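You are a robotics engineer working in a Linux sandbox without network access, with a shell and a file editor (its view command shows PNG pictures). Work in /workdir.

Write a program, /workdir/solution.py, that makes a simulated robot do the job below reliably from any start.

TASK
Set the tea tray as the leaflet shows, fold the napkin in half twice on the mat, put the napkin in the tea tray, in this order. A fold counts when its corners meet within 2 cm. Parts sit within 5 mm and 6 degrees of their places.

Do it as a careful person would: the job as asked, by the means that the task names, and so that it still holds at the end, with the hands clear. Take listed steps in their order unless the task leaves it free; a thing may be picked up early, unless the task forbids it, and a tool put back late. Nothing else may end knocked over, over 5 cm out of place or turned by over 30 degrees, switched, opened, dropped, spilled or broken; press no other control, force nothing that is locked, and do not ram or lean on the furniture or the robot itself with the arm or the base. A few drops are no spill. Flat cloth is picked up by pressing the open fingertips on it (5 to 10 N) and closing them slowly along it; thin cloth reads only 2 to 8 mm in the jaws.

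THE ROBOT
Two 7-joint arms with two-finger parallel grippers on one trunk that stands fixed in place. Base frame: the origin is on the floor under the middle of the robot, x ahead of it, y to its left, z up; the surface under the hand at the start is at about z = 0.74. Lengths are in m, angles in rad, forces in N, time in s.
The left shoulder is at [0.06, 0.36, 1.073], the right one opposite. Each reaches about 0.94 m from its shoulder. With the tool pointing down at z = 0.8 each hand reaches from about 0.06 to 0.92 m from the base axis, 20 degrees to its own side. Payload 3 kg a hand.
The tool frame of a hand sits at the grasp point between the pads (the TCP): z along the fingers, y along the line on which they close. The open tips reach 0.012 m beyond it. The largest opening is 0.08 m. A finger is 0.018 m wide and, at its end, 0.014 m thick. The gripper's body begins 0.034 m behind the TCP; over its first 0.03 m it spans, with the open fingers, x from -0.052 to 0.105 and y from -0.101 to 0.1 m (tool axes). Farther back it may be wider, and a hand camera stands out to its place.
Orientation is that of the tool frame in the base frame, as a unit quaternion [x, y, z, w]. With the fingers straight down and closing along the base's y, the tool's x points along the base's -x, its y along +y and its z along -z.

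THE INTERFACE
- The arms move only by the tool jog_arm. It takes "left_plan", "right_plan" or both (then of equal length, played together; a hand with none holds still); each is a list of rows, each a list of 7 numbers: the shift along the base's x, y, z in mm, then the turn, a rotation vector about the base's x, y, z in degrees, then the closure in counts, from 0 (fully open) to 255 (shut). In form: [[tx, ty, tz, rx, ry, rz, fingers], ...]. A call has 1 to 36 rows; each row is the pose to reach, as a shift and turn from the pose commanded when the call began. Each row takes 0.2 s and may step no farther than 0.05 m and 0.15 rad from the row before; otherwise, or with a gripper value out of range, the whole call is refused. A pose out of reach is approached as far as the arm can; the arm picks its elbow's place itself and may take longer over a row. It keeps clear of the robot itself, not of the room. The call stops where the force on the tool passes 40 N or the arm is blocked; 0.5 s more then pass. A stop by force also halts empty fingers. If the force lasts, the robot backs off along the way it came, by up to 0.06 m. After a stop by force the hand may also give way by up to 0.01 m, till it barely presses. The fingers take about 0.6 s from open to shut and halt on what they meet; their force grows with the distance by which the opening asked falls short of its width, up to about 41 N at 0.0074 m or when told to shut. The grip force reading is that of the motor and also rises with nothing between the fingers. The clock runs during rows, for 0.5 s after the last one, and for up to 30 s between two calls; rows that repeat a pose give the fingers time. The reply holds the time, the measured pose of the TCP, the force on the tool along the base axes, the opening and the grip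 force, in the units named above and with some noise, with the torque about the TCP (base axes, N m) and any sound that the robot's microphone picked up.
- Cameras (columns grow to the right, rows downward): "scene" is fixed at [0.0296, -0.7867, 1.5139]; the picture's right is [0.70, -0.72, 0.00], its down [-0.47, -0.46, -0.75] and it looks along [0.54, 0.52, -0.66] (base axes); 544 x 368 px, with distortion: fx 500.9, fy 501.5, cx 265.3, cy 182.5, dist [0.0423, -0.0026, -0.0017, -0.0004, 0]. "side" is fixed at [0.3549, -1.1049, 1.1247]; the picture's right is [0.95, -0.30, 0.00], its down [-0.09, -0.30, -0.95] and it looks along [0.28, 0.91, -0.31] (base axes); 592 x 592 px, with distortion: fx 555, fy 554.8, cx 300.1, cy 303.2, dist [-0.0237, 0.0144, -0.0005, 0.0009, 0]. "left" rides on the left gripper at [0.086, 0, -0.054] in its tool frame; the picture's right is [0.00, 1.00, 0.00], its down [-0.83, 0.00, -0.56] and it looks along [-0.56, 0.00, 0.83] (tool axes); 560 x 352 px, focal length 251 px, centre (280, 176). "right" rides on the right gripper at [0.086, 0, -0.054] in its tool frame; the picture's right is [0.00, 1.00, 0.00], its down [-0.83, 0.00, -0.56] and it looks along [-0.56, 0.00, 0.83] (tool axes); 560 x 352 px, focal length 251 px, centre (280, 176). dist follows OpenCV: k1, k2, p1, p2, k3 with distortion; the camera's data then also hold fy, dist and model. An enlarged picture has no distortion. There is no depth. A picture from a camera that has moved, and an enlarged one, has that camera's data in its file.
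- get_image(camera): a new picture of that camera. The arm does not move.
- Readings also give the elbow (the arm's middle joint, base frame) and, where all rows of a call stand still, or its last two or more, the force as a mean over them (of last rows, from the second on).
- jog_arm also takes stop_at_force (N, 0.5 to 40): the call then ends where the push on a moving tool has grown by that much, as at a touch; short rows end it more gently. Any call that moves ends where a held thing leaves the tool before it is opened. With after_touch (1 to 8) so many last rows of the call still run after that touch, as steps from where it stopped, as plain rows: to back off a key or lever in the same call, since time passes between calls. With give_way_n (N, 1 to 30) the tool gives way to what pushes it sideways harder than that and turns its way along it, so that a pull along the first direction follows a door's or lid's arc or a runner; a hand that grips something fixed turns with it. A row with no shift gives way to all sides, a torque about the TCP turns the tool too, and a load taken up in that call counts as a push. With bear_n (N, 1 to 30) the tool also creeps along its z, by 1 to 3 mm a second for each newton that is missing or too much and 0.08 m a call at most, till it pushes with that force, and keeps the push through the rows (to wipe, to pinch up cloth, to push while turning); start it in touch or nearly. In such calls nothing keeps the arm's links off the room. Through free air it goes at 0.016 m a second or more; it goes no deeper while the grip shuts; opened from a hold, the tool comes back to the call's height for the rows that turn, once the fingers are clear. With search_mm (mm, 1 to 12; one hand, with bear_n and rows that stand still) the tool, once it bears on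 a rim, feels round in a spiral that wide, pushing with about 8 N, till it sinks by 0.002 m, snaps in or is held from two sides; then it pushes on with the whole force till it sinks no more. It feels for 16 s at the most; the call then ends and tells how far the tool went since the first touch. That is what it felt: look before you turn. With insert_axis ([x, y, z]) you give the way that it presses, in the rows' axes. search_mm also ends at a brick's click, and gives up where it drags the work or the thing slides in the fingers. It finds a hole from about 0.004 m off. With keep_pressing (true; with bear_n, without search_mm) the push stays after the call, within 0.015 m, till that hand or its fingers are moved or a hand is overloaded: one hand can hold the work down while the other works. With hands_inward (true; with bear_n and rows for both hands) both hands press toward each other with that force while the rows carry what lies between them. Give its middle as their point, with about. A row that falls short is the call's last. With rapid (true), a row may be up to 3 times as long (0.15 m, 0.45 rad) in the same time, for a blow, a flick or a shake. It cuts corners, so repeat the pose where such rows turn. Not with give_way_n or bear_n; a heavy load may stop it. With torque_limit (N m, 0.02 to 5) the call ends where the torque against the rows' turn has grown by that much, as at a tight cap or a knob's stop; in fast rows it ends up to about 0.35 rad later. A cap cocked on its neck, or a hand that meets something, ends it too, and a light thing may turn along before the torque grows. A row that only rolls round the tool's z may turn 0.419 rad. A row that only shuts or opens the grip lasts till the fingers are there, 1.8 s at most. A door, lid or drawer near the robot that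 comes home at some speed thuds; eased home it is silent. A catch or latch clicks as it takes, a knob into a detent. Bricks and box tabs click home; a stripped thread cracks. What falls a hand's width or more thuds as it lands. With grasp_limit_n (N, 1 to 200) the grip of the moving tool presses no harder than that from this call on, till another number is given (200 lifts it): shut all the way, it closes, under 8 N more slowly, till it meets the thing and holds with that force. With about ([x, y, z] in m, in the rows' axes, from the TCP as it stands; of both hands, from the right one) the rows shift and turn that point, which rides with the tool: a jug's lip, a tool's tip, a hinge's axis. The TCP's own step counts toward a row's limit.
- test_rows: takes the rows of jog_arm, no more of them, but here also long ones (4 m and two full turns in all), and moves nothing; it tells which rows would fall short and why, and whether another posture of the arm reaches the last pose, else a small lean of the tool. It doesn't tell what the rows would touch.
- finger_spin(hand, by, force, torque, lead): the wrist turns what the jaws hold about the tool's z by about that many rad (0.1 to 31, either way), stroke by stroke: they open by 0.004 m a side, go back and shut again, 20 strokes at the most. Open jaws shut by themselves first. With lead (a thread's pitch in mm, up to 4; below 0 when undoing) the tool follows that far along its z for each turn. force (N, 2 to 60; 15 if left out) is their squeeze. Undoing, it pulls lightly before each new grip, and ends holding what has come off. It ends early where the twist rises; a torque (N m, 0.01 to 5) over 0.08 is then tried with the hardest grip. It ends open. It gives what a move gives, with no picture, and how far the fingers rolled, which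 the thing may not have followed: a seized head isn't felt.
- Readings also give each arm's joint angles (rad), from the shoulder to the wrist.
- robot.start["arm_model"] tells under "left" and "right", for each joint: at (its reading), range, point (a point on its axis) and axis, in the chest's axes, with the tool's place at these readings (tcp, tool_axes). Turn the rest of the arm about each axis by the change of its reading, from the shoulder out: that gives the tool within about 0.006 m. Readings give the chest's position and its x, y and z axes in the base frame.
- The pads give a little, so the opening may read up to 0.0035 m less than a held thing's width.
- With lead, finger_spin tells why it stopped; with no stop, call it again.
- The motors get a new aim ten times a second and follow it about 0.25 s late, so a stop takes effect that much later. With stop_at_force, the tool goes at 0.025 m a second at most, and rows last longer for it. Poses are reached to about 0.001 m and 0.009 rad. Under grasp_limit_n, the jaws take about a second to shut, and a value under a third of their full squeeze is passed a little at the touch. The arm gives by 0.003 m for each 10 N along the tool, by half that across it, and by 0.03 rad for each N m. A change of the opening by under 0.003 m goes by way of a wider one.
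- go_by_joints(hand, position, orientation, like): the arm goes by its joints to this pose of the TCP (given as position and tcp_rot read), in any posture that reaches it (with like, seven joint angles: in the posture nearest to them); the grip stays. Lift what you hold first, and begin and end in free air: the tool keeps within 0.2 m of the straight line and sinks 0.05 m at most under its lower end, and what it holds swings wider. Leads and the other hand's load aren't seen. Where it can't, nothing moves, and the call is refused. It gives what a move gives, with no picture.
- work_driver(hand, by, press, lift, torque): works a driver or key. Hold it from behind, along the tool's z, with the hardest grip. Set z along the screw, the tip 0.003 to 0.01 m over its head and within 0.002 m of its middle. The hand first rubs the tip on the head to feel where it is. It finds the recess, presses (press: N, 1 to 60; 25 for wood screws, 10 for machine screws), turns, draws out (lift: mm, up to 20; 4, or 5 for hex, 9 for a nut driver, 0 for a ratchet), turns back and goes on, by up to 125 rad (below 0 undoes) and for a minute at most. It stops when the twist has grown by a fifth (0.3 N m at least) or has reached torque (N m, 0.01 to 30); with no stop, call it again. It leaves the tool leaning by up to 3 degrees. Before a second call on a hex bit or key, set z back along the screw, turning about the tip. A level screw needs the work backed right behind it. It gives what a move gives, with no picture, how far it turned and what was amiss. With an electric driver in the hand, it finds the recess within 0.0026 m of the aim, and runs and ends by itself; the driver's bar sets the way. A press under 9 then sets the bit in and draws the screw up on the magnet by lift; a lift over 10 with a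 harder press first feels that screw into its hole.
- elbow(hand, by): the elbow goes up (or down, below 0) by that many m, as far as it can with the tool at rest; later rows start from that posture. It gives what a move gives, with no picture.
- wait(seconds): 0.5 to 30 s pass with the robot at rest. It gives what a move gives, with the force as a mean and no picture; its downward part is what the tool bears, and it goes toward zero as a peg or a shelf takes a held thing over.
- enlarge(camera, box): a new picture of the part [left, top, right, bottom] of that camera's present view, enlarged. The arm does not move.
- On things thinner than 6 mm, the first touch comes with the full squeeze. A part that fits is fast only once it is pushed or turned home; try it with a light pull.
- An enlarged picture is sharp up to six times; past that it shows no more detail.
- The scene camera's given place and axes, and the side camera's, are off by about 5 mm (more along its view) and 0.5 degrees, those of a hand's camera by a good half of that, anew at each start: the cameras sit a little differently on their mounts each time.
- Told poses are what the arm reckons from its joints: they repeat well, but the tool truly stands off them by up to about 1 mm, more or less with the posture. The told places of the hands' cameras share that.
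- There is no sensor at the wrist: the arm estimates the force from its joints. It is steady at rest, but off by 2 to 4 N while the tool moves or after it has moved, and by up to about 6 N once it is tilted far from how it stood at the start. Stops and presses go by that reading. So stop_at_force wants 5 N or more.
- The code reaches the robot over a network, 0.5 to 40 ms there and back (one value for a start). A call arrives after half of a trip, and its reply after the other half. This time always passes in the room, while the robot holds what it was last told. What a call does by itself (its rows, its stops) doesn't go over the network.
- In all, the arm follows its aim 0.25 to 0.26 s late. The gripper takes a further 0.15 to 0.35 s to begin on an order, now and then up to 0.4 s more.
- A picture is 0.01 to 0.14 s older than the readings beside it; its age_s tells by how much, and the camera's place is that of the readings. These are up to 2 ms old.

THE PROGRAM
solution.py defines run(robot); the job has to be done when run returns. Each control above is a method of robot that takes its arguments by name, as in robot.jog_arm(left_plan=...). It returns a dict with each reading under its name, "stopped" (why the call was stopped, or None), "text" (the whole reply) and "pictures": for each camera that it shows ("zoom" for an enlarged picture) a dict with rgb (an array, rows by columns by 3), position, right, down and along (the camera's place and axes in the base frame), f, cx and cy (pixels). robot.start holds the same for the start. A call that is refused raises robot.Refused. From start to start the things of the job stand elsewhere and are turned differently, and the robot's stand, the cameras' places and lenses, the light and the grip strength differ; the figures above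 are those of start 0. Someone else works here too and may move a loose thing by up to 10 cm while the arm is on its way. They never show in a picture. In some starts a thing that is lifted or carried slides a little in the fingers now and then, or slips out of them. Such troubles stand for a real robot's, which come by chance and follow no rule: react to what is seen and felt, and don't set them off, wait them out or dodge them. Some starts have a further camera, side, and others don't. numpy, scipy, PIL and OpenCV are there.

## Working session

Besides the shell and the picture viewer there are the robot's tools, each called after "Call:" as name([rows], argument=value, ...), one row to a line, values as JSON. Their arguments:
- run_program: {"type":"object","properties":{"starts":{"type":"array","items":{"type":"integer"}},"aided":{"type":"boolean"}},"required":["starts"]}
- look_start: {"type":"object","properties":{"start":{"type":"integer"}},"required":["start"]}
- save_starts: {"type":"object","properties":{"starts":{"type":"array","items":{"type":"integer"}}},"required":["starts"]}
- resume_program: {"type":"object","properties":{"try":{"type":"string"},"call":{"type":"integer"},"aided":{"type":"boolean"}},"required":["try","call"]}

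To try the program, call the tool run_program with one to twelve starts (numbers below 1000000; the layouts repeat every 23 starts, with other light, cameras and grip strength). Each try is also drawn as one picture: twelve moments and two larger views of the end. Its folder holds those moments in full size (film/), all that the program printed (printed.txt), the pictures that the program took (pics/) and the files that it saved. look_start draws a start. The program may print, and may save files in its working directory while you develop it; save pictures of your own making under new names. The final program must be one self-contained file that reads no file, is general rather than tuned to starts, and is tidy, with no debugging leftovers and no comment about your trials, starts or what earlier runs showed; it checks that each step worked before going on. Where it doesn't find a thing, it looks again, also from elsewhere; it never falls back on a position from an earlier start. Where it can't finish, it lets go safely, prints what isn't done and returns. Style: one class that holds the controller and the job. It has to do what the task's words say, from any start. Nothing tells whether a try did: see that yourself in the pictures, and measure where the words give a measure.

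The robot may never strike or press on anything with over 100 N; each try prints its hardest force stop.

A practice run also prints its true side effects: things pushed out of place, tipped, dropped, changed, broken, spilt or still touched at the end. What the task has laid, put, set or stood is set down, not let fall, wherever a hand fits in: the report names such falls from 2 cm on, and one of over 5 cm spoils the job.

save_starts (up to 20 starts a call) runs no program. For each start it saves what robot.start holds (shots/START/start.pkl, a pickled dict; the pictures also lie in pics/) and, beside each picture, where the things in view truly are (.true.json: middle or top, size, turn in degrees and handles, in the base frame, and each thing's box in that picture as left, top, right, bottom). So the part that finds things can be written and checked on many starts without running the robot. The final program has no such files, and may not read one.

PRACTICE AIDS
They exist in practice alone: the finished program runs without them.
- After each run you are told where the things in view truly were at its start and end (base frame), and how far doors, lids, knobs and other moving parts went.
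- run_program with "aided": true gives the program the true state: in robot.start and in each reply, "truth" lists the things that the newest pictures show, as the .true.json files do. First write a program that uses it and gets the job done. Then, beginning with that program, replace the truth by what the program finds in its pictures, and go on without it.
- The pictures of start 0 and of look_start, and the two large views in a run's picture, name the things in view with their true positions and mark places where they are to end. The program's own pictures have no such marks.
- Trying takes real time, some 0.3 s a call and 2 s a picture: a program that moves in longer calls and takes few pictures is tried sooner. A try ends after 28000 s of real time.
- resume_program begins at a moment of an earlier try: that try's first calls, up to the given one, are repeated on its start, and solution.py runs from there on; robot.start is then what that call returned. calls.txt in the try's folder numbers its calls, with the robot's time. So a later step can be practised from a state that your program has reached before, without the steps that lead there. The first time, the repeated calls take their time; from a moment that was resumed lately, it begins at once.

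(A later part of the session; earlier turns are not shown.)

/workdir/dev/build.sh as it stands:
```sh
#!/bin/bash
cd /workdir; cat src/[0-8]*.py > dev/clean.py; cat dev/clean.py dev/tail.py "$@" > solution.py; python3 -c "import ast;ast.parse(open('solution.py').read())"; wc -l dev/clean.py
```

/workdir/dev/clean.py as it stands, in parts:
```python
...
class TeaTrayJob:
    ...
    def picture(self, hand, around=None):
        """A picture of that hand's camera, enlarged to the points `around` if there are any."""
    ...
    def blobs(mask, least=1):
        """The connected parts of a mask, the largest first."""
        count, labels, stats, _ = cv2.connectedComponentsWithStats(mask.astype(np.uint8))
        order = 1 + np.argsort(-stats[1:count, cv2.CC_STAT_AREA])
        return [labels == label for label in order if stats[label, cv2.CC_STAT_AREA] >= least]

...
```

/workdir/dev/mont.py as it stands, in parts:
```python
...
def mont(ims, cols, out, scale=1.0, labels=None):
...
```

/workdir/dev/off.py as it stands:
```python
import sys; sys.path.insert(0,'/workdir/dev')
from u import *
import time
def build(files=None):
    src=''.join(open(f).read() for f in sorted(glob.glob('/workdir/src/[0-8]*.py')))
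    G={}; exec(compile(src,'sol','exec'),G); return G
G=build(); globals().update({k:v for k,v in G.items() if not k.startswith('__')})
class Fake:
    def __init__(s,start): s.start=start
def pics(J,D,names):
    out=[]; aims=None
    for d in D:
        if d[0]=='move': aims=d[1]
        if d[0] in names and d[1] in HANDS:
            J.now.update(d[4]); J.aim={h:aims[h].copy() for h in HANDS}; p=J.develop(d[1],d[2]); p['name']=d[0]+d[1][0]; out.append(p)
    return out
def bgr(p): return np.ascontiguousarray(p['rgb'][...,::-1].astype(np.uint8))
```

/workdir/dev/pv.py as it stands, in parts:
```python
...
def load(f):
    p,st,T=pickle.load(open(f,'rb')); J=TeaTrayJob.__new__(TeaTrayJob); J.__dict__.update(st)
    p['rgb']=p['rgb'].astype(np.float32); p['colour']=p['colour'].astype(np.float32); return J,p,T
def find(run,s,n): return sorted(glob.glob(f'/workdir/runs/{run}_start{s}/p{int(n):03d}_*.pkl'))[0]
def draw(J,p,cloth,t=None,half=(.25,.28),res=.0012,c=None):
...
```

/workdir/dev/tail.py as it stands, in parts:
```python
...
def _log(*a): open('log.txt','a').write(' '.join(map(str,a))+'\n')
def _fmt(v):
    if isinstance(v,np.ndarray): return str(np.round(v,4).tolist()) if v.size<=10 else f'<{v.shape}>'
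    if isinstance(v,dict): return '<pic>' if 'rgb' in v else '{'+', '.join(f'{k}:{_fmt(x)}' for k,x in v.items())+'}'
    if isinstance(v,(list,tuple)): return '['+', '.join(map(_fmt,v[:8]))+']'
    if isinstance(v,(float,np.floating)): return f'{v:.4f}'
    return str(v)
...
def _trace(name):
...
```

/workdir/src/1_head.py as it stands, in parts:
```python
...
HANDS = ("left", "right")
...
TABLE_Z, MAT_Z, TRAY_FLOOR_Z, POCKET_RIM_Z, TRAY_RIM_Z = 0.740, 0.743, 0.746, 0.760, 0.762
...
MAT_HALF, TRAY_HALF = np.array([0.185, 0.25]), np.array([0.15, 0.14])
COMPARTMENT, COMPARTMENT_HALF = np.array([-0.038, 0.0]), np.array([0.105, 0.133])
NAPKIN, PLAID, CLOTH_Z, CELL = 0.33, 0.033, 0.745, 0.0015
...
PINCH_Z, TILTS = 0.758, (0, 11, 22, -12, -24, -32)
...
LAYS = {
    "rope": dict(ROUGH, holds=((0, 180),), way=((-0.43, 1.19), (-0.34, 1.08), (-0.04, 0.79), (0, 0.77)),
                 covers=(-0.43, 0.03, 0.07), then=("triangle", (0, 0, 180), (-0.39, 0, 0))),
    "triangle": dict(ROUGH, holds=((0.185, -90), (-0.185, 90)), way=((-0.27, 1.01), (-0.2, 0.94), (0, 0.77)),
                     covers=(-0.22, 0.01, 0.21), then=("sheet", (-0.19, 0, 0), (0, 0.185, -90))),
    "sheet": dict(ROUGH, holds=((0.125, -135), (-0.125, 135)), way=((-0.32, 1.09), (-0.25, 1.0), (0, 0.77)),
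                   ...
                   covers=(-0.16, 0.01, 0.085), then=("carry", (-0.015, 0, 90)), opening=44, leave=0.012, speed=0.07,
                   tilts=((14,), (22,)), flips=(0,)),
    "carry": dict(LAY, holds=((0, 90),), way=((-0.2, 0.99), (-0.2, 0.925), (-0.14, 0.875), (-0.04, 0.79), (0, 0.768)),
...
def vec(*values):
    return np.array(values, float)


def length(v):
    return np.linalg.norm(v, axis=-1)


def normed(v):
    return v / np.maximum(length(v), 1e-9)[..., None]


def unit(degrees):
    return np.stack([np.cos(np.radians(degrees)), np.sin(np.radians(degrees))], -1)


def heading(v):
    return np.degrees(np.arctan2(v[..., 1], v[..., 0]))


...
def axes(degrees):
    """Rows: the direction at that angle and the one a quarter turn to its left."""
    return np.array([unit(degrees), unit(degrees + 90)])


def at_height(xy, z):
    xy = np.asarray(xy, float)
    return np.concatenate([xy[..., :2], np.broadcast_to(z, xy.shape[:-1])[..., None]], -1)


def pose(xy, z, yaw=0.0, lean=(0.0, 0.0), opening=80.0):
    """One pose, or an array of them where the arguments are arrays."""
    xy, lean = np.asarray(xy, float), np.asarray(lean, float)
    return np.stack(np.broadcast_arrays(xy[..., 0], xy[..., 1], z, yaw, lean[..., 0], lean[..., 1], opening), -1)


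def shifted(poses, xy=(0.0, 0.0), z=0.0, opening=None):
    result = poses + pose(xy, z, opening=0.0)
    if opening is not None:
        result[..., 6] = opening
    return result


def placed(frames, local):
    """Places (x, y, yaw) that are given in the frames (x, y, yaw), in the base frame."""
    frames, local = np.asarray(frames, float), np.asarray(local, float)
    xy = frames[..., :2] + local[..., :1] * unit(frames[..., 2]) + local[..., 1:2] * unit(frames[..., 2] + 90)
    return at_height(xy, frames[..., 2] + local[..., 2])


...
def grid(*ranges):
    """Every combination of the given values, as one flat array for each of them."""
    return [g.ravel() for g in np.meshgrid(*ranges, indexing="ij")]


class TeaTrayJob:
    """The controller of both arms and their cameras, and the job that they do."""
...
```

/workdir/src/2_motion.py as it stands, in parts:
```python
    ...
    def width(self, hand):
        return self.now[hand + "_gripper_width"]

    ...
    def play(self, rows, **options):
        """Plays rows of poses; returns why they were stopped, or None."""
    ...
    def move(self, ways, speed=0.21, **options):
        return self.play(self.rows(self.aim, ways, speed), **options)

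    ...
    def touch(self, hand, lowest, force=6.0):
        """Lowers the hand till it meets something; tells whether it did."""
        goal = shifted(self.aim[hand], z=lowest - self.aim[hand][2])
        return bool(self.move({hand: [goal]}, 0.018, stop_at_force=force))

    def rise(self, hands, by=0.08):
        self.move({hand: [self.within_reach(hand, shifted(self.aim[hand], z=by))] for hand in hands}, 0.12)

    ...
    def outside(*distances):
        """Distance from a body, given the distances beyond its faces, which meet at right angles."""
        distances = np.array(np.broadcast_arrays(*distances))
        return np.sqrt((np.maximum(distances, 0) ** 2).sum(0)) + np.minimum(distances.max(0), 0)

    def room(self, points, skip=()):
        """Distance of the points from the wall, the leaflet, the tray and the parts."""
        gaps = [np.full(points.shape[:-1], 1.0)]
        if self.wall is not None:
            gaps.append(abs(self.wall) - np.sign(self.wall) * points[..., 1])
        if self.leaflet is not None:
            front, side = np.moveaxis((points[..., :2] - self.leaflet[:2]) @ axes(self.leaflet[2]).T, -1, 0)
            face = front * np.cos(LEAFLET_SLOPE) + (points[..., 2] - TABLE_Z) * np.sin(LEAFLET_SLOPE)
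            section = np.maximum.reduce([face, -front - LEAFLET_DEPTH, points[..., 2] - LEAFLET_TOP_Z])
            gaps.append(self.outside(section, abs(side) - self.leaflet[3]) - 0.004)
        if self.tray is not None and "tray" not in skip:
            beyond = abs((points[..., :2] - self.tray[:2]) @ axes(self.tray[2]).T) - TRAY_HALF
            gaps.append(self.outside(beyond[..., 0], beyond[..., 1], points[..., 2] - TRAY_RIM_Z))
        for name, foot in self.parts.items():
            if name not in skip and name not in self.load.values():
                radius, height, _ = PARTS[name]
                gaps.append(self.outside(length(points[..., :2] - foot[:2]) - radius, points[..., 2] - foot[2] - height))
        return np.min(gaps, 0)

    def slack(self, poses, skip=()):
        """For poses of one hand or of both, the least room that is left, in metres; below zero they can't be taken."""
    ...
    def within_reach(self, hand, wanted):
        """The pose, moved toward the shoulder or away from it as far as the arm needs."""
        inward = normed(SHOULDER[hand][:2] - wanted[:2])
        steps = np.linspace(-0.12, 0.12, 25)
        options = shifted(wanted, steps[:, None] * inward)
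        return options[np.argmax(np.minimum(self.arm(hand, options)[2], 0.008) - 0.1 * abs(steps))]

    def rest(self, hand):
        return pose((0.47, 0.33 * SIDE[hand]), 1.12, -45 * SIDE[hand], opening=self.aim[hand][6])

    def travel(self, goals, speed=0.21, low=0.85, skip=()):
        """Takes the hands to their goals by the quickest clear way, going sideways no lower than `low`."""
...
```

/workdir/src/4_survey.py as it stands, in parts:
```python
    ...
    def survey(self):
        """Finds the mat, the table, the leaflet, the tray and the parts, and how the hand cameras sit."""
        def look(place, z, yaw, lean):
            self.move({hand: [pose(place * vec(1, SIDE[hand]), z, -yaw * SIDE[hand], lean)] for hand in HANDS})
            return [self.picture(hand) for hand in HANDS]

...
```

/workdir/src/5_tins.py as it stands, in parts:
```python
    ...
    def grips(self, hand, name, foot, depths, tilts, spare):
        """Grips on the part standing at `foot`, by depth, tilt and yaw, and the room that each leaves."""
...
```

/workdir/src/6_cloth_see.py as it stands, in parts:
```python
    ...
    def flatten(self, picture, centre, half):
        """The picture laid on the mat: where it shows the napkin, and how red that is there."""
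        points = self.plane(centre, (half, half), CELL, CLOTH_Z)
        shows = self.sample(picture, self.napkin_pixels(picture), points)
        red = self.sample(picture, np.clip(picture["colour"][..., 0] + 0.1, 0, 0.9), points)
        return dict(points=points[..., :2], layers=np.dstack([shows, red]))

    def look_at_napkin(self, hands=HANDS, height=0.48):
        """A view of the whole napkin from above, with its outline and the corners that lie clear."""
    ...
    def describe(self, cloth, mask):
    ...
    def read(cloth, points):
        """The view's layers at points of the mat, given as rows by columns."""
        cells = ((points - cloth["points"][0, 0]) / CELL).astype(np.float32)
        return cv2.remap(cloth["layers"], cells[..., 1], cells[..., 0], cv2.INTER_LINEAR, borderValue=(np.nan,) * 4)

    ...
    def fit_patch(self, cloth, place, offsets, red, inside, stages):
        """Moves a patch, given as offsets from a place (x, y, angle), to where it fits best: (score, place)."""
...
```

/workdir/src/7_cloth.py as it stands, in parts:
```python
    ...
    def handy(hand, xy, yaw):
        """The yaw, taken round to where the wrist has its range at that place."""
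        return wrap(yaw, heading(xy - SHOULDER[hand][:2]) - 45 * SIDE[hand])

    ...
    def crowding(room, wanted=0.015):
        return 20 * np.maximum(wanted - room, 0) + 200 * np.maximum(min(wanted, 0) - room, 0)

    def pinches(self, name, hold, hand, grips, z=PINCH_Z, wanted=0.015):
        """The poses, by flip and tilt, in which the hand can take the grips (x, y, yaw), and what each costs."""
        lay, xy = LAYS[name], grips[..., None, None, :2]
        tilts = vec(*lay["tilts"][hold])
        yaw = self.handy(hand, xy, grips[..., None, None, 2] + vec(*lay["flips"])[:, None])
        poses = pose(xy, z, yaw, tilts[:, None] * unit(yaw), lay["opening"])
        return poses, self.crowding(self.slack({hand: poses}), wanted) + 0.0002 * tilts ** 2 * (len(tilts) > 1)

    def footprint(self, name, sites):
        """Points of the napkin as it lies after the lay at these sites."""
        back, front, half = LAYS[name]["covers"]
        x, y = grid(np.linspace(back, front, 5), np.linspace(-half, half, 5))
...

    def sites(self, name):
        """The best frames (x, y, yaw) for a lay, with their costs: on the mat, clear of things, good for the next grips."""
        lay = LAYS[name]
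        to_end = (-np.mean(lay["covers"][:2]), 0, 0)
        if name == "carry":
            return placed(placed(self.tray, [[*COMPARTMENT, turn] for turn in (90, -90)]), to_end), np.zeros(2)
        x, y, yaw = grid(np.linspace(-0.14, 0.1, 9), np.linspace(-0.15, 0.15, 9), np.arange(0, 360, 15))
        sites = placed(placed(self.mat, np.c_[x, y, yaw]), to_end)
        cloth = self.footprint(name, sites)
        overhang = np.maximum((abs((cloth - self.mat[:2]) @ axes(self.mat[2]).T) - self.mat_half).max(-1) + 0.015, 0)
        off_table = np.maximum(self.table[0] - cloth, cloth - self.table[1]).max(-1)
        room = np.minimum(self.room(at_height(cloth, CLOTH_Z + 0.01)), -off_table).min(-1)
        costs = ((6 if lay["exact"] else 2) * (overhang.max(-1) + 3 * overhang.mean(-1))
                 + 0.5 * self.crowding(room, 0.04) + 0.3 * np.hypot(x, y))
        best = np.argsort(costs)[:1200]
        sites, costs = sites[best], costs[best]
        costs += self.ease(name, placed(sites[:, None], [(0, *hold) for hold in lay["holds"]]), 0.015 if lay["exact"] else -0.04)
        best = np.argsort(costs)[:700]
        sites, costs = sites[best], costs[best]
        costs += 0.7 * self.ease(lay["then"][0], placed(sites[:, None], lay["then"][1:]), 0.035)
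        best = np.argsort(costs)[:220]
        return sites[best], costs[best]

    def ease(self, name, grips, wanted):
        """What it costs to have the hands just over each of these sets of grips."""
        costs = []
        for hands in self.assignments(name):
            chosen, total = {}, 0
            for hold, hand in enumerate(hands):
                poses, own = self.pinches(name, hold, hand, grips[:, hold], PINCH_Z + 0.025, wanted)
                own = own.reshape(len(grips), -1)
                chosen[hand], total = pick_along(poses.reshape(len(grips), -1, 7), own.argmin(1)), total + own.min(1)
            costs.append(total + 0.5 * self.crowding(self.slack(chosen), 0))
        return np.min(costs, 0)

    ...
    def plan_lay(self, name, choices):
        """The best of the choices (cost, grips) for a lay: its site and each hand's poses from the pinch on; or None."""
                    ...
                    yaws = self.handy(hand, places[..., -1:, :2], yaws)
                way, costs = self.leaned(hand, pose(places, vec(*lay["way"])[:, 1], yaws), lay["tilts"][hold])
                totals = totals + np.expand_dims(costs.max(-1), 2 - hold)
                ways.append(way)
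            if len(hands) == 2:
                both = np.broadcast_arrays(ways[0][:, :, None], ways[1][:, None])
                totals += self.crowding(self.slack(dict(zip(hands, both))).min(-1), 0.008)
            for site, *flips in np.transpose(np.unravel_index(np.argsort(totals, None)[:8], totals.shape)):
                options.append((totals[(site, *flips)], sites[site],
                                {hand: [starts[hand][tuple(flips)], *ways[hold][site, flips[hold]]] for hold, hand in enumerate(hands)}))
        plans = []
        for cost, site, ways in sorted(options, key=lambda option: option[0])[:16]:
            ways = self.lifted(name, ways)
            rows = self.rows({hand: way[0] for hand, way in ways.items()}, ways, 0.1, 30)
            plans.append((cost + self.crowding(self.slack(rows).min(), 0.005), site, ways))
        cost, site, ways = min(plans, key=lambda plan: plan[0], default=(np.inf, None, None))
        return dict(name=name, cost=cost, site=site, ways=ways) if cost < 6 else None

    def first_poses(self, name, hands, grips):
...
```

```bash
cd /workdir; python3 - <<'E'
s=open('src/1_head.py').read()
s=s.replace('tilts=((14,), (22,)), flips=(0,))','tilts=((12, 4, -4, -12, 20), (21, 16)), flips=(0,))')
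open('src/1_head.py','w').write(s)
s=open('src/7_cloth.py').read()
s=s.replace("def pinches(self, name, hold, hand, grips, z=PINCH_Z, wanted=0.015):","def pinches(self, name, hold, hand, grips, wanted=0.015):")
s=s.replace('''        tilts = vec(*lay["tilts"][hold])
        yaw = self.handy(hand, xy, grips[..., None, None, 2] + vec(*lay["flips"])[:, None])
        poses = pose(xy, z, yaw, tilts[:, None] * unit(yaw), lay["opening"])
        return poses, self.crowding(self.slack({hand: poses}), wanted) + 0.0002 * tilts ** 2 * (len(tilts) > 1)
''','''        tilts, flips = vec(*lay["tilts"][hold]), vec(*lay["flips"])[:, None]
        yaw = self.handy(hand, xy, grips[..., None, None, 2] + flips)
        poses = pose(xy, PINCH_Z, yaw, tilts[:, None] * unit(yaw), lay["opening"])
        return poses, self.crowding(self.slack({hand: poses}), wanted) + 0.0002 * ((tilts - tilts[0]) ** 2 + flips)
''')
s=s.replace("grips[:, hold], PINCH_Z + 0.025, wanted)","grips[:, hold], wanted)")
s=s.replace('''costs += 0.7 * self.ease(lay["then"][0], placed(sites[:, None], lay["then"][1:]), 0.035)''','''costs += 1.5 * self.ease(lay["then"][0], placed(sites[:, None], lay["then"][1:]), 0.028)''')
s=s.replace("np.linspace(-0.14, 0.1, 9), np.linspace(-0.15, 0.15, 9)","np.linspace(-0.12, 0.08, 11), np.linspace(-0.15, 0.15, 11)").replace("[:1200]","[:1500]")
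open('src/7_cloth.py','w').write(s)
E
cd dev; python3 t10.py 17 21 4 2 7 8 14| cut -c1-150 | grep -v -e rope -e triangle
```

```text
start 17 mat [ 0.73  -0.145  0.   ] leaf [ 0.4906 -0.0817 -6.5     0.2102] tray [  0.7032   0.3139 351.025 ]
   sheet    1.9s cost 0.43 room 0.012 mid [-0.02  0.06] dir -180 over -0.005 r 15>45 t0 L32 l -75>-45 t0 L44
   first    1.3s cost 1.22 room 0.015 mid [-0.04  0.06] dir 150 over 0.011 r 90>60 t0 L0 l -90>-120 t0 L44
   second   0.6s cost 0.33 room 0.011 mid [-0.08  0.15] dir 0 over -0.015 l -30>-90 t4 L12 r 150>90 t16 L21
   carry    0.0s cost 3.50 room -0.007 mid [-0.06  0.46] dir 81 over 0.312 l 90>-189 t-12 L21
start 21 mat [ 0.73  -0.145  0.   ] leaf [ 0.5176 -0.0693 -2.      0.2102] tray [  0.6868   0.3553 157.875 ]
   sheet    1.8s cost 0.70 room 0.011 mid [0.   0.12] dir -180 over 0.035 r 0>45 t-12 L44 l -90>-45 t0 L44
   first    1.2s cost 3.93 room 0.005 mid [-0.02  0.06] dir 150 over -0.005 r 90>60 t0 L24 l -90>-120 t0 L44
   second none
start 4 mat [ 0.73  -0.095  0.   ] leaf [0.4816 0.069  3.     0.21  ] tray [  0.6936   0.376  104.5   ]
   sheet    1.8s cost 0.38 room 0.013 mid [-0.02  0.03] dir -180 over -0.005 r 0>45 t0 L32 l -90>-45 t0 L44
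   first    1.2s cost 0.85 room 0.006 mid [-0.04 -0.03] dir 150 over 0.011 r 90>60 t0 L0 l -90>-120 t0 L44
   second   0.5s cost 0.13 room 0.027 mid [-0.06  0.09] dir 15 over -0.021 l -30>-75 t12 L12 r 150>105 t16 L21
   carry    0.0s cost 3.50 room -0.007 mid [-0.03  0.43] dir -166 over 0.288 l -75>105 t0 L12
start 2 mat [ 0.73  -0.095  0.   ] leaf [ 0.513  -0.0303  1.      0.21  ] tray [  0.7223   0.4043 334.15  ]
   sheet    1.8s cost 0.45 room 0.014 mid [-0.02  0.03] dir -180 over -0.005 r 0>45 t0 L32 l -90>-45 t0 L44
   first    1.2s cost 1.90 room 0.007 mid [-0.02  0.09] dir 135 over 0.017 r 90>45 t0 L24 l -90>-135 t0 L44
   second   0.5s cost 0.44 room 0.013 mid [-0.06  0.12] dir 15 over -0.021 l -45>-75 t12 L12 r 135>105 t16 L21
   carry    0.0s cost 3.50 room -0.007 mid [-0.04  0.52] dir 64 over 0.379 l -75>-26 t0 L11
start 7 mat [ 0.73  -0.045  0.   ] leaf [ 0.4841 -0.0131  2.5     0.21  ] tray [ 0.6906  0.4293 73.35  ]
   sheet    1.8s cost 0.28 room 0.019 mid [-0.04  0.06] dir 0 over 0.015 l -90>-135 t0 L12 r 0>135 t0 L24
   first    1.3s cost 0.76 room 0.018 mid [-0.06  0.  ] dir -15 over -0.000 l -90>-105 t0 L0 r 90>75 t0 L0
   second   0.5s cost 0.33 room 0.008 mid [-0.08  0.  ] dir -180 over -0.020 r 165>90 t12 L17 l -15>-90 t16 L28
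   carry    0.0s cost 3.47 room -0.007 mid [-0.05  0.44] dir 163 over 0.294 l -90>-107 t0 L11
start 8 mat [ 0.73  -0.095  0.   ] leaf [0.4827 0.0734 2.5    0.2104] tray [  0.7285   0.3931 315.25  ]
   sheet    1.9s cost 0.38 room 0.015 mid [-0.02  0.03] dir -180 over -0.005 r 0>45 t0 L32 l -90>-45 t0 L44
   first    1.3s cost 0.85 room 0.006 mid [-0.04 -0.03] dir 150 over 0.011 r 90>60 t0 L0 l -90>-120 t0 L44
   second   0.6s cost 0.13 room 0.026 mid [-0.06  0.09] dir 15 over -0.021 l -30>-75 t12 L12 r 150>105 t16 L21
   carry    0.0s cost 3.50 room -0.007 mid [-0.03  0.51] dir -135 over 0.385 l -75>135 t0 L24
start 14 mat [0.67  0.045 0.   ] leaf [  0.9027  -0.1448 174.5      0.2109] tray [  0.6643  -0.4279 276.1   ]
   sheet    2.0s cost 0.06 room 0.017 mid [0. 0.] dir 0 over -0.025 l -90>-135 t0 L0 r 0>135 t0 L12
   first    1.4s cost 0.49 room 0.017 mid [-0.02  0.06] dir 15 over -0.009 l -90>-75 t0 L0 r 90>105 t0 L11
   second   0.5s cost 1.08 room -0.004 mid [0. 0.] dir -30 over -0.069 l -165>-120 t12 L12 r 15>60 t16 L21
   carry    0.0s cost 3.47 room -0.007 mid [-0.01 -0.44] dir 6 over 0.279 r 60>96 t0 L11
```

```bash
cd /workdir; python3 - <<'E'
s=open('src/2_motion.py').read()
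s=s.replace('''            beyond = abs((points[..., :2] - self.tray[:2]) @ axes(self.tray[2]).T) - TRAY_HALF
            gaps.append(self.outside(beyond[..., 0], beyond[..., 1], points[..., 2] - TRAY_RIM_Z))
''','''            local = (points[..., :2] - self.tray[:2]) @ axes(self.tray[2]).T
            beyond, hollow = abs(local) - TRAY_HALF, (COMPARTMENT_HALF - abs(local - COMPARTMENT)).min(-1)
            gaps.append(np.maximum(self.outside(beyond[..., 0], beyond[..., 1], points[..., 2] - TRAY_RIM_Z), hollow))
''')
open('src/2_motion.py','w').write(s)
E
cat > src/7_fold.py <<'E'

    # ---------------------------------------------------------------- handling the napkin

    def lay(self, name, cloth, choices):
        """Pinches the napkin by the best of the choices, lifts it and lays it down; tells whether it touched it."""
        plan = self.plan_lay(name, choices)
        if not plan:
            return False
        lay, ways = LAYS[name], plan["ways"]
        sweeps = {hand: lay["sweep"] * lay["opening"] / 2000 * unit(grip[2] - yaw)
                  for hand, grip, (_, yaw) in zip(ways, plan["grips"], lay["holds"])}
        self.travel({**{hand: self.rest(hand) for hand in HANDS},
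                     **{hand: self.within_reach(hand, shifted(way[0], z=0.095)) for hand, way in ways.items()}}, low=0.86)
        downs = {}
        for hand, way in ways.items():
            offset = self.offset(hand, cloth, way[0][:2], lay["exact"])
            if offset is None:
                return True
            downs[hand] = shifted(way[0], offset + sweeps[hand])
        if self.pinch(downs, sweeps):
            self.move({hand: way[1:] for hand, way in ways.items()}, lay["speed"])
            self.napkin = np.r_[self.footprint(name, plan["site"])]
        self.let_go(list(ways), lay["leave"] * unit(plan["site"][2]), lay["press"])
        return True

    def offset(self, hand, cloth, at, exact):
        """How far from `at` a close look shows that spot of the napkin; None if the napkin has been moved."""
        near = self.flatten(self.picture(hand), at, 0.2)
        steps = np.arange(-0.045, 0.046, 0.003)
        offsets = np.stack(grid(steps, steps), -1)
        shows, red = np.nan_to_num(self.read(cloth, at + offsets[None])[0]).T
        score, place = self.fit_patch(near, vec(*at, 0), offsets, red, shows, ((0.006, 2), (0.0012, 0.5)))
        if score > 0.55:
            return place[:2] - at
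        there = np.nanmean(self.read(near, at + 0.3 * offsets[None])[..., 0]) > 0.4
        return np.zeros(2) if there and not exact else None

    def pinch(self, downs, sweeps):
        """Presses the open fingers on the cloth and closes them along it; tells whether all hands hold it."""
        empty = list(downs)
        for attempt in range(3):
            self.move({hand: [shifted(downs[hand], z=0.05), shifted(downs[hand], z=0.012)] for hand in empty}, 0.08)
            for hand in empty:
                self.touch(hand, PINCH_Z - 0.008)
            shares = np.r_[0, np.linspace(0, 1, 8), 1, 1]
            self.play({hand: shifted(self.aim[hand], -shares[:, None] * sweeps[hand], opening=(1 - shares) * downs[hand][6])
                       for hand in empty}, bear_n=7, insert_axis=[0, 0, -1], grasp_limit_n=200)
            empty = [hand for hand in empty if not self.has_cloth(hand)]
            if not empty:
                return True
            downs = {hand: shifted(downs[hand], opening=downs[hand][6] + 6) for hand in empty}
            self.move({hand: [shifted(self.aim[hand], z=0.02)] for hand in empty}, 0.06)
        return False

    def has_cloth(self, hand):
        return 0.0008 < self.width(hand) < 0.02

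    def let_go(self, hands, shift, press):
        """Opens the hands, spreading the pleat on the mat if asked to, and takes them up."""
        level = [hand for hand in hands if press and abs(self.aim[hand][4:6] @ unit(self.aim[hand][3] + 90)) < 4]
        for hand in level:
            self.touch(hand, PINCH_Z - 0.008, 5)
        shares = np.r_[np.linspace(0, 1, 7), 1]
        for group, options in ((level, dict(bear_n=4, insert_axis=[0, 0, -1])), (set(hands) - set(level), {})):
            if group:
                self.play({hand: shifted(self.aim[hand], shares[:, None] * shift, opening=46 * shares) for hand in group}, **options)
        self.rise(hands, 0.09)

    # ---------------------------------------------------------------- spreading the napkin out

    def spread_out(self):
        """Works the napkin open till the middles of two opposite edges lie clear; returns the view of it."""
        for _ in range(14):
            cloth = self.look_at_napkin()
            if self.middles(cloth):
                return cloth
            any(self.lay(name, cloth, choices) for name, choices in self.ways_to_open(cloth))
        raise RuntimeError("the napkin could not be spread out")

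    def ways_to_open(self, cloth):
        """The lays that may open the napkin further, the most promising first, each with its choices of grips."""
        def grip(at, inward):
            return vec(*(at + 0.036 * inward), heading(inward))

        corners = [dict(corner, grip=grip(corner["at"], normed(corner["edges"].sum(0))), cost=4 * (0.9 - corner["score"]))
                   for corner in cloth["corners"] if corner["score"] > 0.68]
        pairs = []
        for mixed, plain in itertools.permutations(corners, 2):
            differ = mixed["begins"] != plain["begins"]
            if np.ptp(mixed["begins"]) > 0 and differ.sum() == 1 and length(mixed["at"] - plain["at"]) < NAPKIN + 0.02:
                grips = np.array([mixed["grip"], plain["grip"]])
                pairs.append((mixed["cost"] + plain["cost"], grips if differ[1] else grips[::-1]))

        hull = cv2.convexHull(cloth["inside"].astype(np.float32))[:, 0].astype(float)
        spans = length(hull[:, None] - hull)
        ends = hull[list(np.unravel_index(spans.argmax(), spans.shape))]
        across = unit(heading(ends[1] - ends[0]) + 90)
        apex = hull[np.argmax(abs((hull - ends[0]) @ across))]
        tips = [grip(tip, normed(cloth["inside"][length(cloth["inside"] - tip) < 0.05].mean(0) - tip)) for tip in (*ends, apex)]
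        diagonal = spans.max() > 0.39
        if diagonal:
            sides = [(corner["cost"] + 0.4, corner["grip"]) for corner in corners
                     if 0.12 < length(corner["at"] - ends).min() and length(corner["at"] - ends).max() < NAPKIN + 0.02]
            if not sides and abs((apex - ends[0]) @ across) > 0.17:
                sides = [(1.0, tips[2])]
            for (cost, side), end in itertools.product(sides, tips[:2]):
                bulk_on_right = (end[:2] - side[:2]) @ unit(side[2] + 90) > 0
                pairs.append((cost, np.array([side, end] if bulk_on_right else [end, side])))
        yield "sheet", sorted(pairs, key=lambda pair: pair[0])[:4]
        if diagonal:
            yield "triangle", [(0, np.array(tips[:2])), (0, np.array(tips[1::-1]))]
        singles = [(corner["cost"], corner["grip"]) for corner in corners] + [(1.5, tip) for tip in tips]
        yield "rope", [(cost, own[None]) for cost, own in singles]
        inner = cloth["inside"][np.argsort(length(cloth["inside"] - vec(0.55, self.mat[1])))[len(cloth["inside"]) // 20]]
        yield "rope", [(0, vec(*inner, yaw)[None]) for yaw in (0, 60, 120)]

    def middles(self, cloth):
        """The choices of grips for the first fold: the middles of two opposite edges, where these lie flat."""
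        found = []
        for corner, edge in itertools.product(cloth["corners"], (0, 1)):
            points = corner["walks"][edge]
            if len(points) > 6:
                found.append((points[5], normed(points[6] - points[4]) @ axes(90 - 180 * edge)))
        choices = []
        for (a, a_in), (b, b_in) in itertools.permutations(found, 2):
            across = normed(b - a)
            if cloth["area"] > 0.85 * NAPKIN ** 2 and length(b - a) > NAPKIN - 0.025 and min(across @ a_in, -across @ b_in) > 0.97:
                choices.append((0, np.array([[*(a + 0.022 * a_in), heading(a_in)], [*(b + 0.022 * b_in), heading(b_in)]])))
        return choices
E
python3 - <<'E'
s=open('/workdir/src/7_cloth.py').read()
s=s.replace("options.append((totals[(site, *flips)], sites[site],","options.append((totals[(site, *flips)], sites[site], grips,")
s=s.replace("for cost, site, ways in sorted(options","for cost, site, grips, ways in sorted(options")
s=s.replace('''            plans.append((cost + self.crowding(self.slack(rows).min(), 0.005), site, ways))
        cost, site, ways = min(plans, key=lambda plan: plan[0], default=(np.inf, None, None))
        return dict(name=name, cost=cost, site=site, ways=ways) if cost < 6 else None
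''','''            plans.append(dict(cost=cost + self.crowding(self.slack(rows).min(), 0.005), site=site, grips=grips, ways=ways))
        return min((plan for plan in plans if plan["cost"] < 7), key=lambda plan: plan["cost"], default=None)
''')
open('/workdir/src/7_cloth.py','w').write(s)
E
cat > dev/c1.py <<'E'
CLOTH_LOG=True
for _name in 'spread_out lay pinch let_go offset'.split(): _trace(_name)
_look=TeaTrayJob.look_at_napkin
def _look2(s,*a,**k):
    _stack.append('look'); c=_look(s,*a,**k); _stack.pop()
    _log(f"{s.now['time']:6.1f} #{s._calls}   LOOK p{_n[0]} area {c['area']/NAPKIN**2:.2f}",*[f"{k['score']:.2f}{''.join('WR'[int(b>0)] for b in k['begins'])}{[len(w)-1 for w in k['walks']]}" for k in c['corners']]); return c
TeaTrayJob.look_at_napkin=_look2
_plan=TeaTrayJob.plan_lay
def _plan2(s,name,ch):
    pl=_plan(s,name,ch)
    if pl: _log(f"           PLAN {name} cost {pl['cost']:.2f} site {_fmt(pl['site'])}",*[f"{h[0]} {w[0][:2].round(3)} {w[0][3]:.0f}>{w[-1][3]:.0f} t{w[0][4:6]@unit(w[0][3]):.0f} L{length(w[:,4:6]).max():.0f}" for h,w in pl['ways'].items()])
    elif ch: _log('           NOPLAN',name,len(ch))
    return pl
TeaTrayJob.plan_lay=_plan2
E
cat > dev/x2.py <<'E'
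def _run(s):
    s.survey(); s.spread_out()
TeaTrayJob.run=_run
E
dev/build.sh dev/c1.py dev/x2.py
```

```text
1356 dev/clean.py
```

Call:
run_program(starts=[9,15,1,16], aided=true)

```text
start 9: the program ran to its end; ended at 615 s after 265 calls; force stops 18, the hardest at 40 N; side effects: none; picture: runs/049_start9/film.png
truly, at the start (base frame, m): tea tray middle [0.512, -0.371, 0.751], turned -162.0 degrees; tea caddy middle [0.826, 0.295, 0.776], turned -46.0 degrees; sugar tin middle [0.432, 0.463, 0.767], turned 3.0 degrees; milk powder tin middle [0.66, 0.414, 0.765], turned -51.0 degrees; enamel cup middle [0.539, 0.498, 0.771], turned 101.0 degrees; napkin middle [0.502, 0.113, 0.76], its own corners [[0.448, 0.207, 0.744], [0.479, 0.094, 0.744], [0.543, -0.033, 0.744], [0.547, 0.193, 0.744]], 31% lying open; mat top [0.52, 0.095, 0.743], turned -90.0 degrees; tea tray top [0.548, -0.36, 0.746], turned -162.0 degrees; tea tray leaflet middle [0.849, -0.033, 0.873], turned -99.0 degrees
truly, at the end (base frame, m): tea tray middle [0.512, -0.371, 0.751], turned -162.0 degrees; tea caddy middle [0.826, 0.295, 0.776], turned -46.0 degrees; sugar tin middle [0.432, 0.463, 0.767], turned 3.0 degrees; milk powder tin middle [0.66, 0.414, 0.765], turned -51.0 degrees; enamel cup middle [0.539, 0.498, 0.771], turned 101.0 degrees; napkin middle [0.563, 0.125, 0.752], its own corners [[0.556, 0.096, 0.759], [0.553, -0.086, 0.744], [0.537, 0.055, 0.744], [0.548, 0.287, 0.768]], 50% lying open; mat top [0.52, 0.095, 0.743], turned -90.0 degrees; tea tray top [0.548, -0.36, 0.746], turned -162.0 degrees; tea tray leaflet middle [0.849, -0.033, 0.873], turned -99.0 degrees
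RuntimeError('the napkin could not be spread out')

start 15: the program ran to its end; ended at 127 s after 51 calls; force stops 0; side effects: none; picture: runs/049_start15/film.png
truly, at the start (base frame, m): tea tray middle [0.613, -0.407, 0.751], turned 161.0 degrees; tea caddy middle [0.832, 0.212, 0.776], turned 48.0 degrees; sugar tin middle [0.476, 0.47, 0.767], turned 87.0 degrees; milk powder tin middle [0.41, 0.349, 0.765], turned -97.0 degrees; enamel cup middle [0.493, 0.38, 0.771], turned -169.0 degrees; napkin middle [0.537, 0.023, 0.762], its own corners [[0.48, 0.088, 0.744], [0.494, -0.015, 0.744], [0.633, -0.075, 0.744], [0.542, 0.106, 0.744]], 30% lying open; mat top [0.57, 0.045, 0.743], turned -90.0 degrees; tea tray top [0.649, -0.419, 0.746], turned 161.0 degrees; tea tray leaflet middle [0.912, -0.065, 0.873], turned -90.0 degrees
truly, at the end (base frame, m): tea tray middle [0.613, -0.407, 0.751], turned 161.0 degrees; tea caddy middle [0.832, 0.212, 0.776], turned 48.0 degrees; sugar tin middle [0.476, 0.47, 0.767], turned 87.0 degrees; milk powder tin middle [0.41, 0.349, 0.765], turned -97.0 degrees; enamel cup middle [0.493, 0.38, 0.771], turned -169.0 degrees; napkin middle [0.593, 0.018, 0.746], its own corners [[0.751, 0.183, 0.744], [0.426, 0.169, 0.759], [0.431, -0.139, 0.748], [0.716, -0.126, 0.744]], 90% lying open; mat top [0.57, 0.045, 0.743], turned -90.0 degrees; tea tray top [0.649, -0.419, 0.746], turned 161.0 degrees

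start 1: the program ran to its end; ended at 648 s after 291 calls; force stops 19, the hardest at 40 N; side effects: none; picture: runs/049_start1/film.png
truly, at the start (base frame, m): tea tray middle [0.684, 0.454, 0.751], turned -78.0 degrees; tea caddy middle [0.867, -0.374, 0.776], turned -127.0 degrees; sugar tin middle [0.777, -0.448, 0.767], turned 17.0 degrees; milk powder tin middle [0.691, -0.345, 0.765], turned 46.0 degrees; enamel cup middle [0.564, -0.432, 0.771], turned 130.0 degrees; napkin middle [0.728, -0.033, 0.761], its own corners [[0.774, -0.114, 0.745], [0.736, -0.011, 0.744], [0.603, 0.085, 0.745], [0.727, -0.104, 0.744]], 29% lying open; mat top [0.73, -0.045, 0.743], turned 90.0 degrees; tea tray top [0.676, 0.492, 0.746], turned -78.0 degrees; tea tray leaflet middle [0.378, 0.017, 0.873], turned 91.0 degrees
truly, at the end (base frame, m): tea tray middle [0.684, 0.454, 0.751], turned -78.0 degrees; tea caddy middle [0.867, -0.374, 0.776], turned -127.0 degrees; sugar tin middle [0.777, -0.448, 0.767], turned 17.0 degrees; milk powder tin middle [0.691, -0.345, 0.765], turned 46.0 degrees; enamel cup middle [0.564, -0.432, 0.771], turned 130.0 degrees; napkin middle [0.688, -0.029, 0.752], its own corners [[0.592, 0.139, 0.744], [0.517, -0.154, 0.758], [0.82, -0.196, 0.753], [0.83, 0.08, 0.744]], 72% lying open; mat top [0.73, -0.045, 0.743], turned 90.0 degrees; tea tray top [0.676, 0.492, 0.746], turned -78.0 degrees; tea tray leaflet middle [0.378, 0.017, 0.873], turned 91.0 degrees
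RuntimeError('the napkin could not be spread out')

start 16: the program ran to its end; ended at 606 s after 247 calls; force stops 14, the hardest at 46 N; side effects: none; picture: runs/049_start16/film.png
truly, at the start (base frame, m): tea tray middle [0.69, 0.423, 0.751], turned -111.0 degrees; tea caddy middle [0.543, -0.36, 0.776], turned -133.0 degrees; sugar tin middle [0.873, -0.379, 0.767], turned -111.0 degrees; milk powder tin middle [0.638, -0.333, 0.765], turned -53.0 degrees; enamel cup middle [0.726, -0.443, 0.771], turned 105.0 degrees; napkin middle [0.754, -0.08, 0.76], its own corners [[0.759, -0.162, 0.748], [0.778, -0.063, 0.743], [0.75, 0.057, 0.744], [0.673, -0.167, 0.744]], 31% lying open; mat top [0.73, -0.045, 0.743], turned 90.0 degrees; tea tray top [0.704, 0.458, 0.746], turned -111.0 degrees; tea tray leaflet middle [0.384, 0.138, 0.873], turned 88.0 degrees
truly, at the end (base frame, m): tea tray middle [0.69, 0.423, 0.751], turned -111.0 degrees; tea caddy middle [0.543, -0.36, 0.776], turned -133.0 degrees; sugar tin middle [0.873, -0.379, 0.767], turned -111.0 degrees; milk powder tin middle [0.638, -0.333, 0.765], turned -53.0 degrees; enamel cup middle [0.726, -0.443, 0.771], turned 105.0 degrees; napkin middle [0.674, -0.055, 0.751], its own corners [[0.713, -0.166, 0.756], [0.786, 0.092, 0.747], [0.514, 0.094, 0.741], [0.533, -0.187, 0.76]], 65% lying open; mat top [0.73, -0.045, 0.743], turned 90.0 degrees; tea tray top [0.704, 0.458, 0.746], turned -111.0 degrees; tea tray leaflet middle [0.384, 0.138, 0.873], turned 88.0 degrees
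RuntimeError('the napkin could not be spread out')
```

```bash
cd /workdir; cut -c1-230 runs/049_start9/log.txt | head -70
```

```text
   0.0 #0 survey [] 
            pic p001_survey left open 0.31 [[0.448, 0.207, 0.744], [0.479, 0.094, 0.744], [0.543, -0.033, 0.744], [0.547, 0.193, 0.744]]
            pic p002_survey right open 0.31 [[0.448, 0.207, 0.744], [0.479, 0.094, 0.744], [0.543, -0.033, 0.744], [0.547, 0.193, 0.744]]
            pic p003_survey left open 0.31 [[0.448, 0.207, 0.744], [0.479, 0.094, 0.744], [0.543, -0.033, 0.744], [0.547, 0.193, 0.744]]
            pic p004_survey right open 0.31 [[0.448, 0.207, 0.744], [0.479, 0.094, 0.744], [0.543, -0.033, 0.744], [0.547, 0.193, 0.744]]
            pic p005_survey left open 0.31 [[0.448, 0.207, 0.744], [0.479, 0.094, 0.744], [0.543, -0.033, 0.744], [0.547, 0.193, 0.744]]
            pic p006_survey right open 0.31 [[0.448, 0.207, 0.744], [0.479, 0.094, 0.744], [0.543, -0.033, 0.744], [0.547, 0.193, 0.744]]
            pic p007_survey left open 0.31 [[0.448, 0.207, 0.744], [0.479, 0.094, 0.744], [0.543, -0.033, 0.744], [0.547, 0.193, 0.744]]
            pic p008_survey right open 0.31 [[0.448, 0.207, 0.744], [0.479, 0.094, 0.744], [0.543, -0.033, 0.744], [0.547, 0.193, 0.744]]
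  10.1 #13 spread_out [] 
            pic p009_spread_out_look left open 0.31 [[0.448, 0.207, 0.744], [0.479, 0.094, 0.744], [0.543, -0.033, 0.744], [0.547, 0.193, 0.744]]
  18.9 #15   LOOK p9 area 0.32 0.92RR[4, 3]
  18.9 #15   lay [sheet, {points:<(534, 534, 2)>, layers:<(534, 534, 2)>, inside:<(15655, 2)>, area:0.0352, tips:[[[0.4443, 0.2061], [0.1094, -0.994]], [[0.5433, -0.0324], [0.2875, 0.9578]], [[0.3918, 0.1626], [0.9053, -0.4248]], 
          -> lay False
  18.9 #15   lay [rope, {points:<(534, 534, 2)>, layers:<(534, 534, 2)>, inside:<(15655, 2)>, area:0.0352, tips:[[[0.4443, 0.2061], [0.1094, -0.994]], [[0.5433, -0.0324], [0.2875, 0.9578]], [[0.3918, 0.1626], [0.9053, -0.4248]], [
           PLAN rope cost -0.02 site [0.5605, 0.2956, 90.0545] l [0.554 0.003] 73>-90 t-12 L12
  29.2 #16     offset [left, {points:<(534, 534, 2)>, layers:<(534, 534, 2)>, inside:<(15655, 2)>, area:0.0352, tips:[[[0.4443, 0.2061], [0.1094, -0.994]], [[0.5433, -0.0324], [0.2875, 0.9578]], [[0.3918, 0.1626], [0.9053, -0.4248
                pic p010_lay_offset left open 0.31 [[0.448, 0.207, 0.744], [0.479, 0.094, 0.744], [0.543, -0.033, 0.744], [0.547, 0.193, 0.744]]
            -> offset [-0.0016, 0.0008]
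  29.2 #17     pinch [{left:[0.5523, 0.0038, 0.758, 73.2913, -3.4501, -11.4933, 46.0]}, {left:[-0.0, -0.0]}] 
                . l[0.5529, 0.0042, 0.7585] F[0.2, 0.8, 1.2] w0.0451 g0.2 touch
                . l[0.5535, 0.0036, 0.7579] F[0.9, -1.1, 5.8] w0.0024 g21.7 
            -> pinch True
  48.1 #22     let_go [[left], [-0.0, 0.0], True] 
                . l[0.5609, 0.2963, 0.7605] F[-0.3, -1.1, 1.8] w0.0024 g21.7 touch
                . l[0.5611, 0.2962, 0.7566] F[1.0, 0.7, 2.1] w0.0462 g0.0 
          -> lay True
            pic p011_spread_out_look left open 0.35 [[0.59, -0.129, 0.744], [0.545, 0.016, 0.763], [0.56, 0.33, 0.745], [0.522, 0.038, 0.744]]
            pic p012_spread_out_look left open 0.35 [[0.59, -0.129, 0.744], [0.545, 0.016, 0.763], [0.56, 0.33, 0.745], [0.522, 0.038, 0.744]]
            pic p013_spread_out_look left open 0.35 [[0.59, -0.129, 0.744], [0.545, 0.016, 0.763], [0.56, 0.33, 0.745], [0.522, 0.038, 0.744]]
  58.5 #31   LOOK p13 area 0.37 0.81WW[2, 2]
  58.5 #31   lay [sheet, {points:<(534, 534, 2)>, layers:<(534, 534, 2)>, inside:<(17693, 2)>, area:0.0398, tips:[[[0.5922, -0.1294], [0.0857, 0.9963]], [[0.6372, -0.0859], [-0.9545, 0.2982]]], corners:[{score:0.8136, at:[0.5951, 
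          -> lay False
  58.5 #31   lay [triangle, {points:<(534, 534, 2)>, layers:<(534, 534, 2)>, inside:<(17693, 2)>, area:0.0398, tips:[[[0.5922, -0.1294], [0.0857, 0.9963]], [[0.6372, -0.0859], [-0.9545, 0.2982]]], corners:[{score:0.8136, at:[0.595
           PLAN triangle cost 0.01 site [0.6221, 0.0685, 345.0545] l [0.555 0.279] -73>-105 t0 L0 r [ 0.596 -0.094] 84>75 t0 L0
  64.6 #32     offset [left, {points:<(534, 534, 2)>, layers:<(534, 534, 2)>, inside:<(17693, 2)>, area:0.0398, tips:[[[0.5922, -0.1294], [0.0857, 0.9963]], [[0.6372, -0.0859], [-0.9545, 0.2982]]], corners:[{score:0.8136, at:[0.59
                pic p014_lay_offset left open 0.35 [[0.59, -0.129, 0.744], [0.545, 0.016, 0.763], [0.56, 0.33, 0.745], [0.522, 0.038, 0.744]]
            -> offset [0.0, 0.0]
  64.6 #33     offset [right, {points:<(534, 534, 2)>, layers:<(534, 534, 2)>, inside:<(17693, 2)>, area:0.0398, tips:[[[0.5922, -0.1294], [0.0857, 0.9963]], [[0.6372, -0.0859], [-0.9545, 0.2982]]], corners:[{score:0.8136, at:[0.5
                pic p015_lay_offset right open 0.35 [[0.59, -0.129, 0.744], [0.545, 0.016, 0.763], [0.56, 0.33, 0.745], [0.522, 0.038, 0.744]]
            -> offset [0.0, 0.0]
  64.6 #34     pinch [{left:[0.5545, 0.2786, 0.758, -73.324, 0.0, 0.0, 46.0], right:[0.5961, -0.0936, 0.758, 83.7818, 0.0, 0.0, 46.0]}, {left:[0.0, 0.0], right:[0.0, -0.0]}] 
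                . l[0.555, 0.2777, 0.7568] F[-0.2, 0.1, 0.6] w0.0466 g0.1 touch
                . r[0.5966, -0.0936, 0.7569] F[-2.1, -0.2, 2.4] w0.0461 g0.1 touch
                . l[0.5553, 0.2771, 0.7564] F[0.9, -3.5, 6.9] w0.0026 g21.8 r[0.5965, -0.0929, 0.7565] F[-2.4, 0.0, 8.3] w0.0022 g22.0 
            -> pinch True
  82.6 #39     let_go [[left, right], [0.0, -0.0], True] 
                . l[0.67, 0.2469, 0.7568] F[0.1, -0.2, 1.0] w0.0024 g21.9 touch
                . r[0.5743, -0.1113, 0.7569] F[-1.3, 0.0, 0.9] w0.0022 g22.2 touch
                . l[0.6706, 0.247, 0.7566] F[2.4, 0.7, 4.2] w0.0461 g0.1 r[0.574, -0.1109, 0.7566] F[-1.6, 0.1, 4.0] w0.0454 g0.0 
          -> lay True
            pic p016_spread_out_look left open 0.45 [[0.564, -0.147, 0.747], [0.455, 0.145, 0.755], [0.701, 0.284, 0.744], [0.447, 0.093, 0.754]]
            pic p017_spread_out_look left open 0.45 [[0.564, -0.147, 0.747], [0.455, 0.145, 0.755], [0.701, 0.284, 0.744], [0.447, 0.093, 0.754]]
            pic p018_spread_out_look left open 0.45 [[0.564, -0.147, 0.747], [0.455, 0.145, 0.755], [0.701, 0.284, 0.744], [0.447, 0.093, 0.754]]
  96.4 #49   LOOK p18 area 0.46 0.89WW[2, 5] 0.66RW[2, 0]
  96.4 #49   lay [sheet, {points:<(534, 534, 2)>, layers:<(534, 534, 2)>, inside:<(22427, 2)>, area:0.0505, tips:[[[0.5657, -0.1482], [0.2922, 0.9564]], [[0.4517, 0.1488], [0.8205, -0.5717]], [[0.6182, -0.1122], [-0.8959, 0.4443]]
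           PLAN sheet cost 1.33 site [0.487, 0.1911, 105.0545] r [0.481 0.124] -26>-30 t0 L0 l [0.654 0.233] -95>-120 t0 L12
 103.8 #50     offset [right, {points:<(534, 534, 2)>, layers:<(534, 534, 2)>, inside:<(22427, 2)>, area:0.0505, tips:[[[0.5657, -0.1482], [0.2922, 0.9564]], [[0.4517, 0.1488], [0.8205, -0.5717]], [[0.6182, -0.1122], [-0.8959, 0.4
                pic p019_lay_offset right open 0.45 [[0.564, -0.147, 0.747], [0.455, 0.145, 0.755], [0.701, 0.284, 0.744], [0.447, 0.093, 0.754]]
            -> offset [0.0032, -0.0032]
 103.8 #51     offset [left, {points:<(534, 534, 2)>, layers:<(534, 534, 2)>, inside:<(22427, 2)>, area:0.0505, tips:[[[0.5657, -0.1482], [0.2922, 0.9564]], [[0.4517, 0.1488], [0.8205, -0.5717]], [[0.6182, -0.1122], [-0.8959, 0.44
                pic p020_lay_offset left open 0.45 [[0.564, -0.147, 0.747], [0.455, 0.145, 0.755], [0.701, 0.284, 0.744], [0.447, 0.093, 0.754]]
            -> offset [0.0, 0.0]
 103.8 #52     pinch [{right:[0.4841, 0.1206, 0.758, -26.4474, 0.0, 0.0, 46.0], left:[0.6542, 0.2329, 0.758, -94.6847, 0.0, 0.0, 46.0]}, {right:[-0.0, 0.0], left:[-0.0, 0.0]}] 
                . r[0.4842, 0.1204, 0.7574] F[-1.7, -0.2, 0.0] w0.0458 g0.1 touch
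                . l[0.6545, 0.2321, 0.757] F[-0.1, -0.1, 0.6] w0.0464 g0.0 touch
                . l[0.6537, 0.2305, 0.7572] F[-1.3, -2.1, 1.3] w0.0074 g0.8 r[0.4873, 0.1223, 0.7574] F[1.5, 1.5, 1.1] w0.0038 g1.4 stopped in row 8 (left hand): the held thing left the tool; the commanded pose is now the measured
            -> pinch True
 122.8 #58     let_go [[right, left], [-0.0, 0.0], True] 
                . r[0.37, 0.1594, 0.7665] F[6.5, 2.3, 1.8] w0.0019 g22.0 touch
```

```bash
cd /workdir/dev; cat > looks.py <<'E'
from pv import *
def view(f,res=.0016):
    J,p,T=load(f); t=T.get('napkin'); c=np.array(t['centre'][:2]) if t else (J.napkin.min(0)+J.napkin.max(0))/2; cl=J.flatten(p,c,.4)
    m=J.blobs((cl['layers'][...,0]>.5)&(J.room(at_height(cl['points'],.78),['tray'])>.004))[0]; J.describe(cl,ndimage.binary_fill_holes(m))
    return J,p,t,cl,draw(J,p,cl,t,half=(.21,.25),res=res)[0]
if __name__=='__main__':
    run,cols=sys.argv[1],int(sys.argv[2]); ims=[];lab=[]
    for a in sys.argv[3:]:
        s,_,ns=a.partition(':')
        fs=[find(run,s,n) for n in ns.split(',')] if ns and '-' not in ns else sorted(glob.glob(f'/workdir/runs/{run}_start{s}/p*look.pkl'))
        if '-' in ns: i,j=ns.split('-'); fs=fs[int(i or 0):int(j) if j else None]
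        for f in fs:
            try: J,p,t,cl,im=view(f,1.6/1000*cols/5)
            except Exception as e: print(f,e); continue
            ims.append(im); lab.append(f"{s} {f.split('/')[-1][:4]} {cl['area']/.33**2:.2f}")
    mont(ims,cols,'/workdir/dev/a.png',1,lab)
E
python3 looks.py 049 5 9
```

```text
(no output)
```

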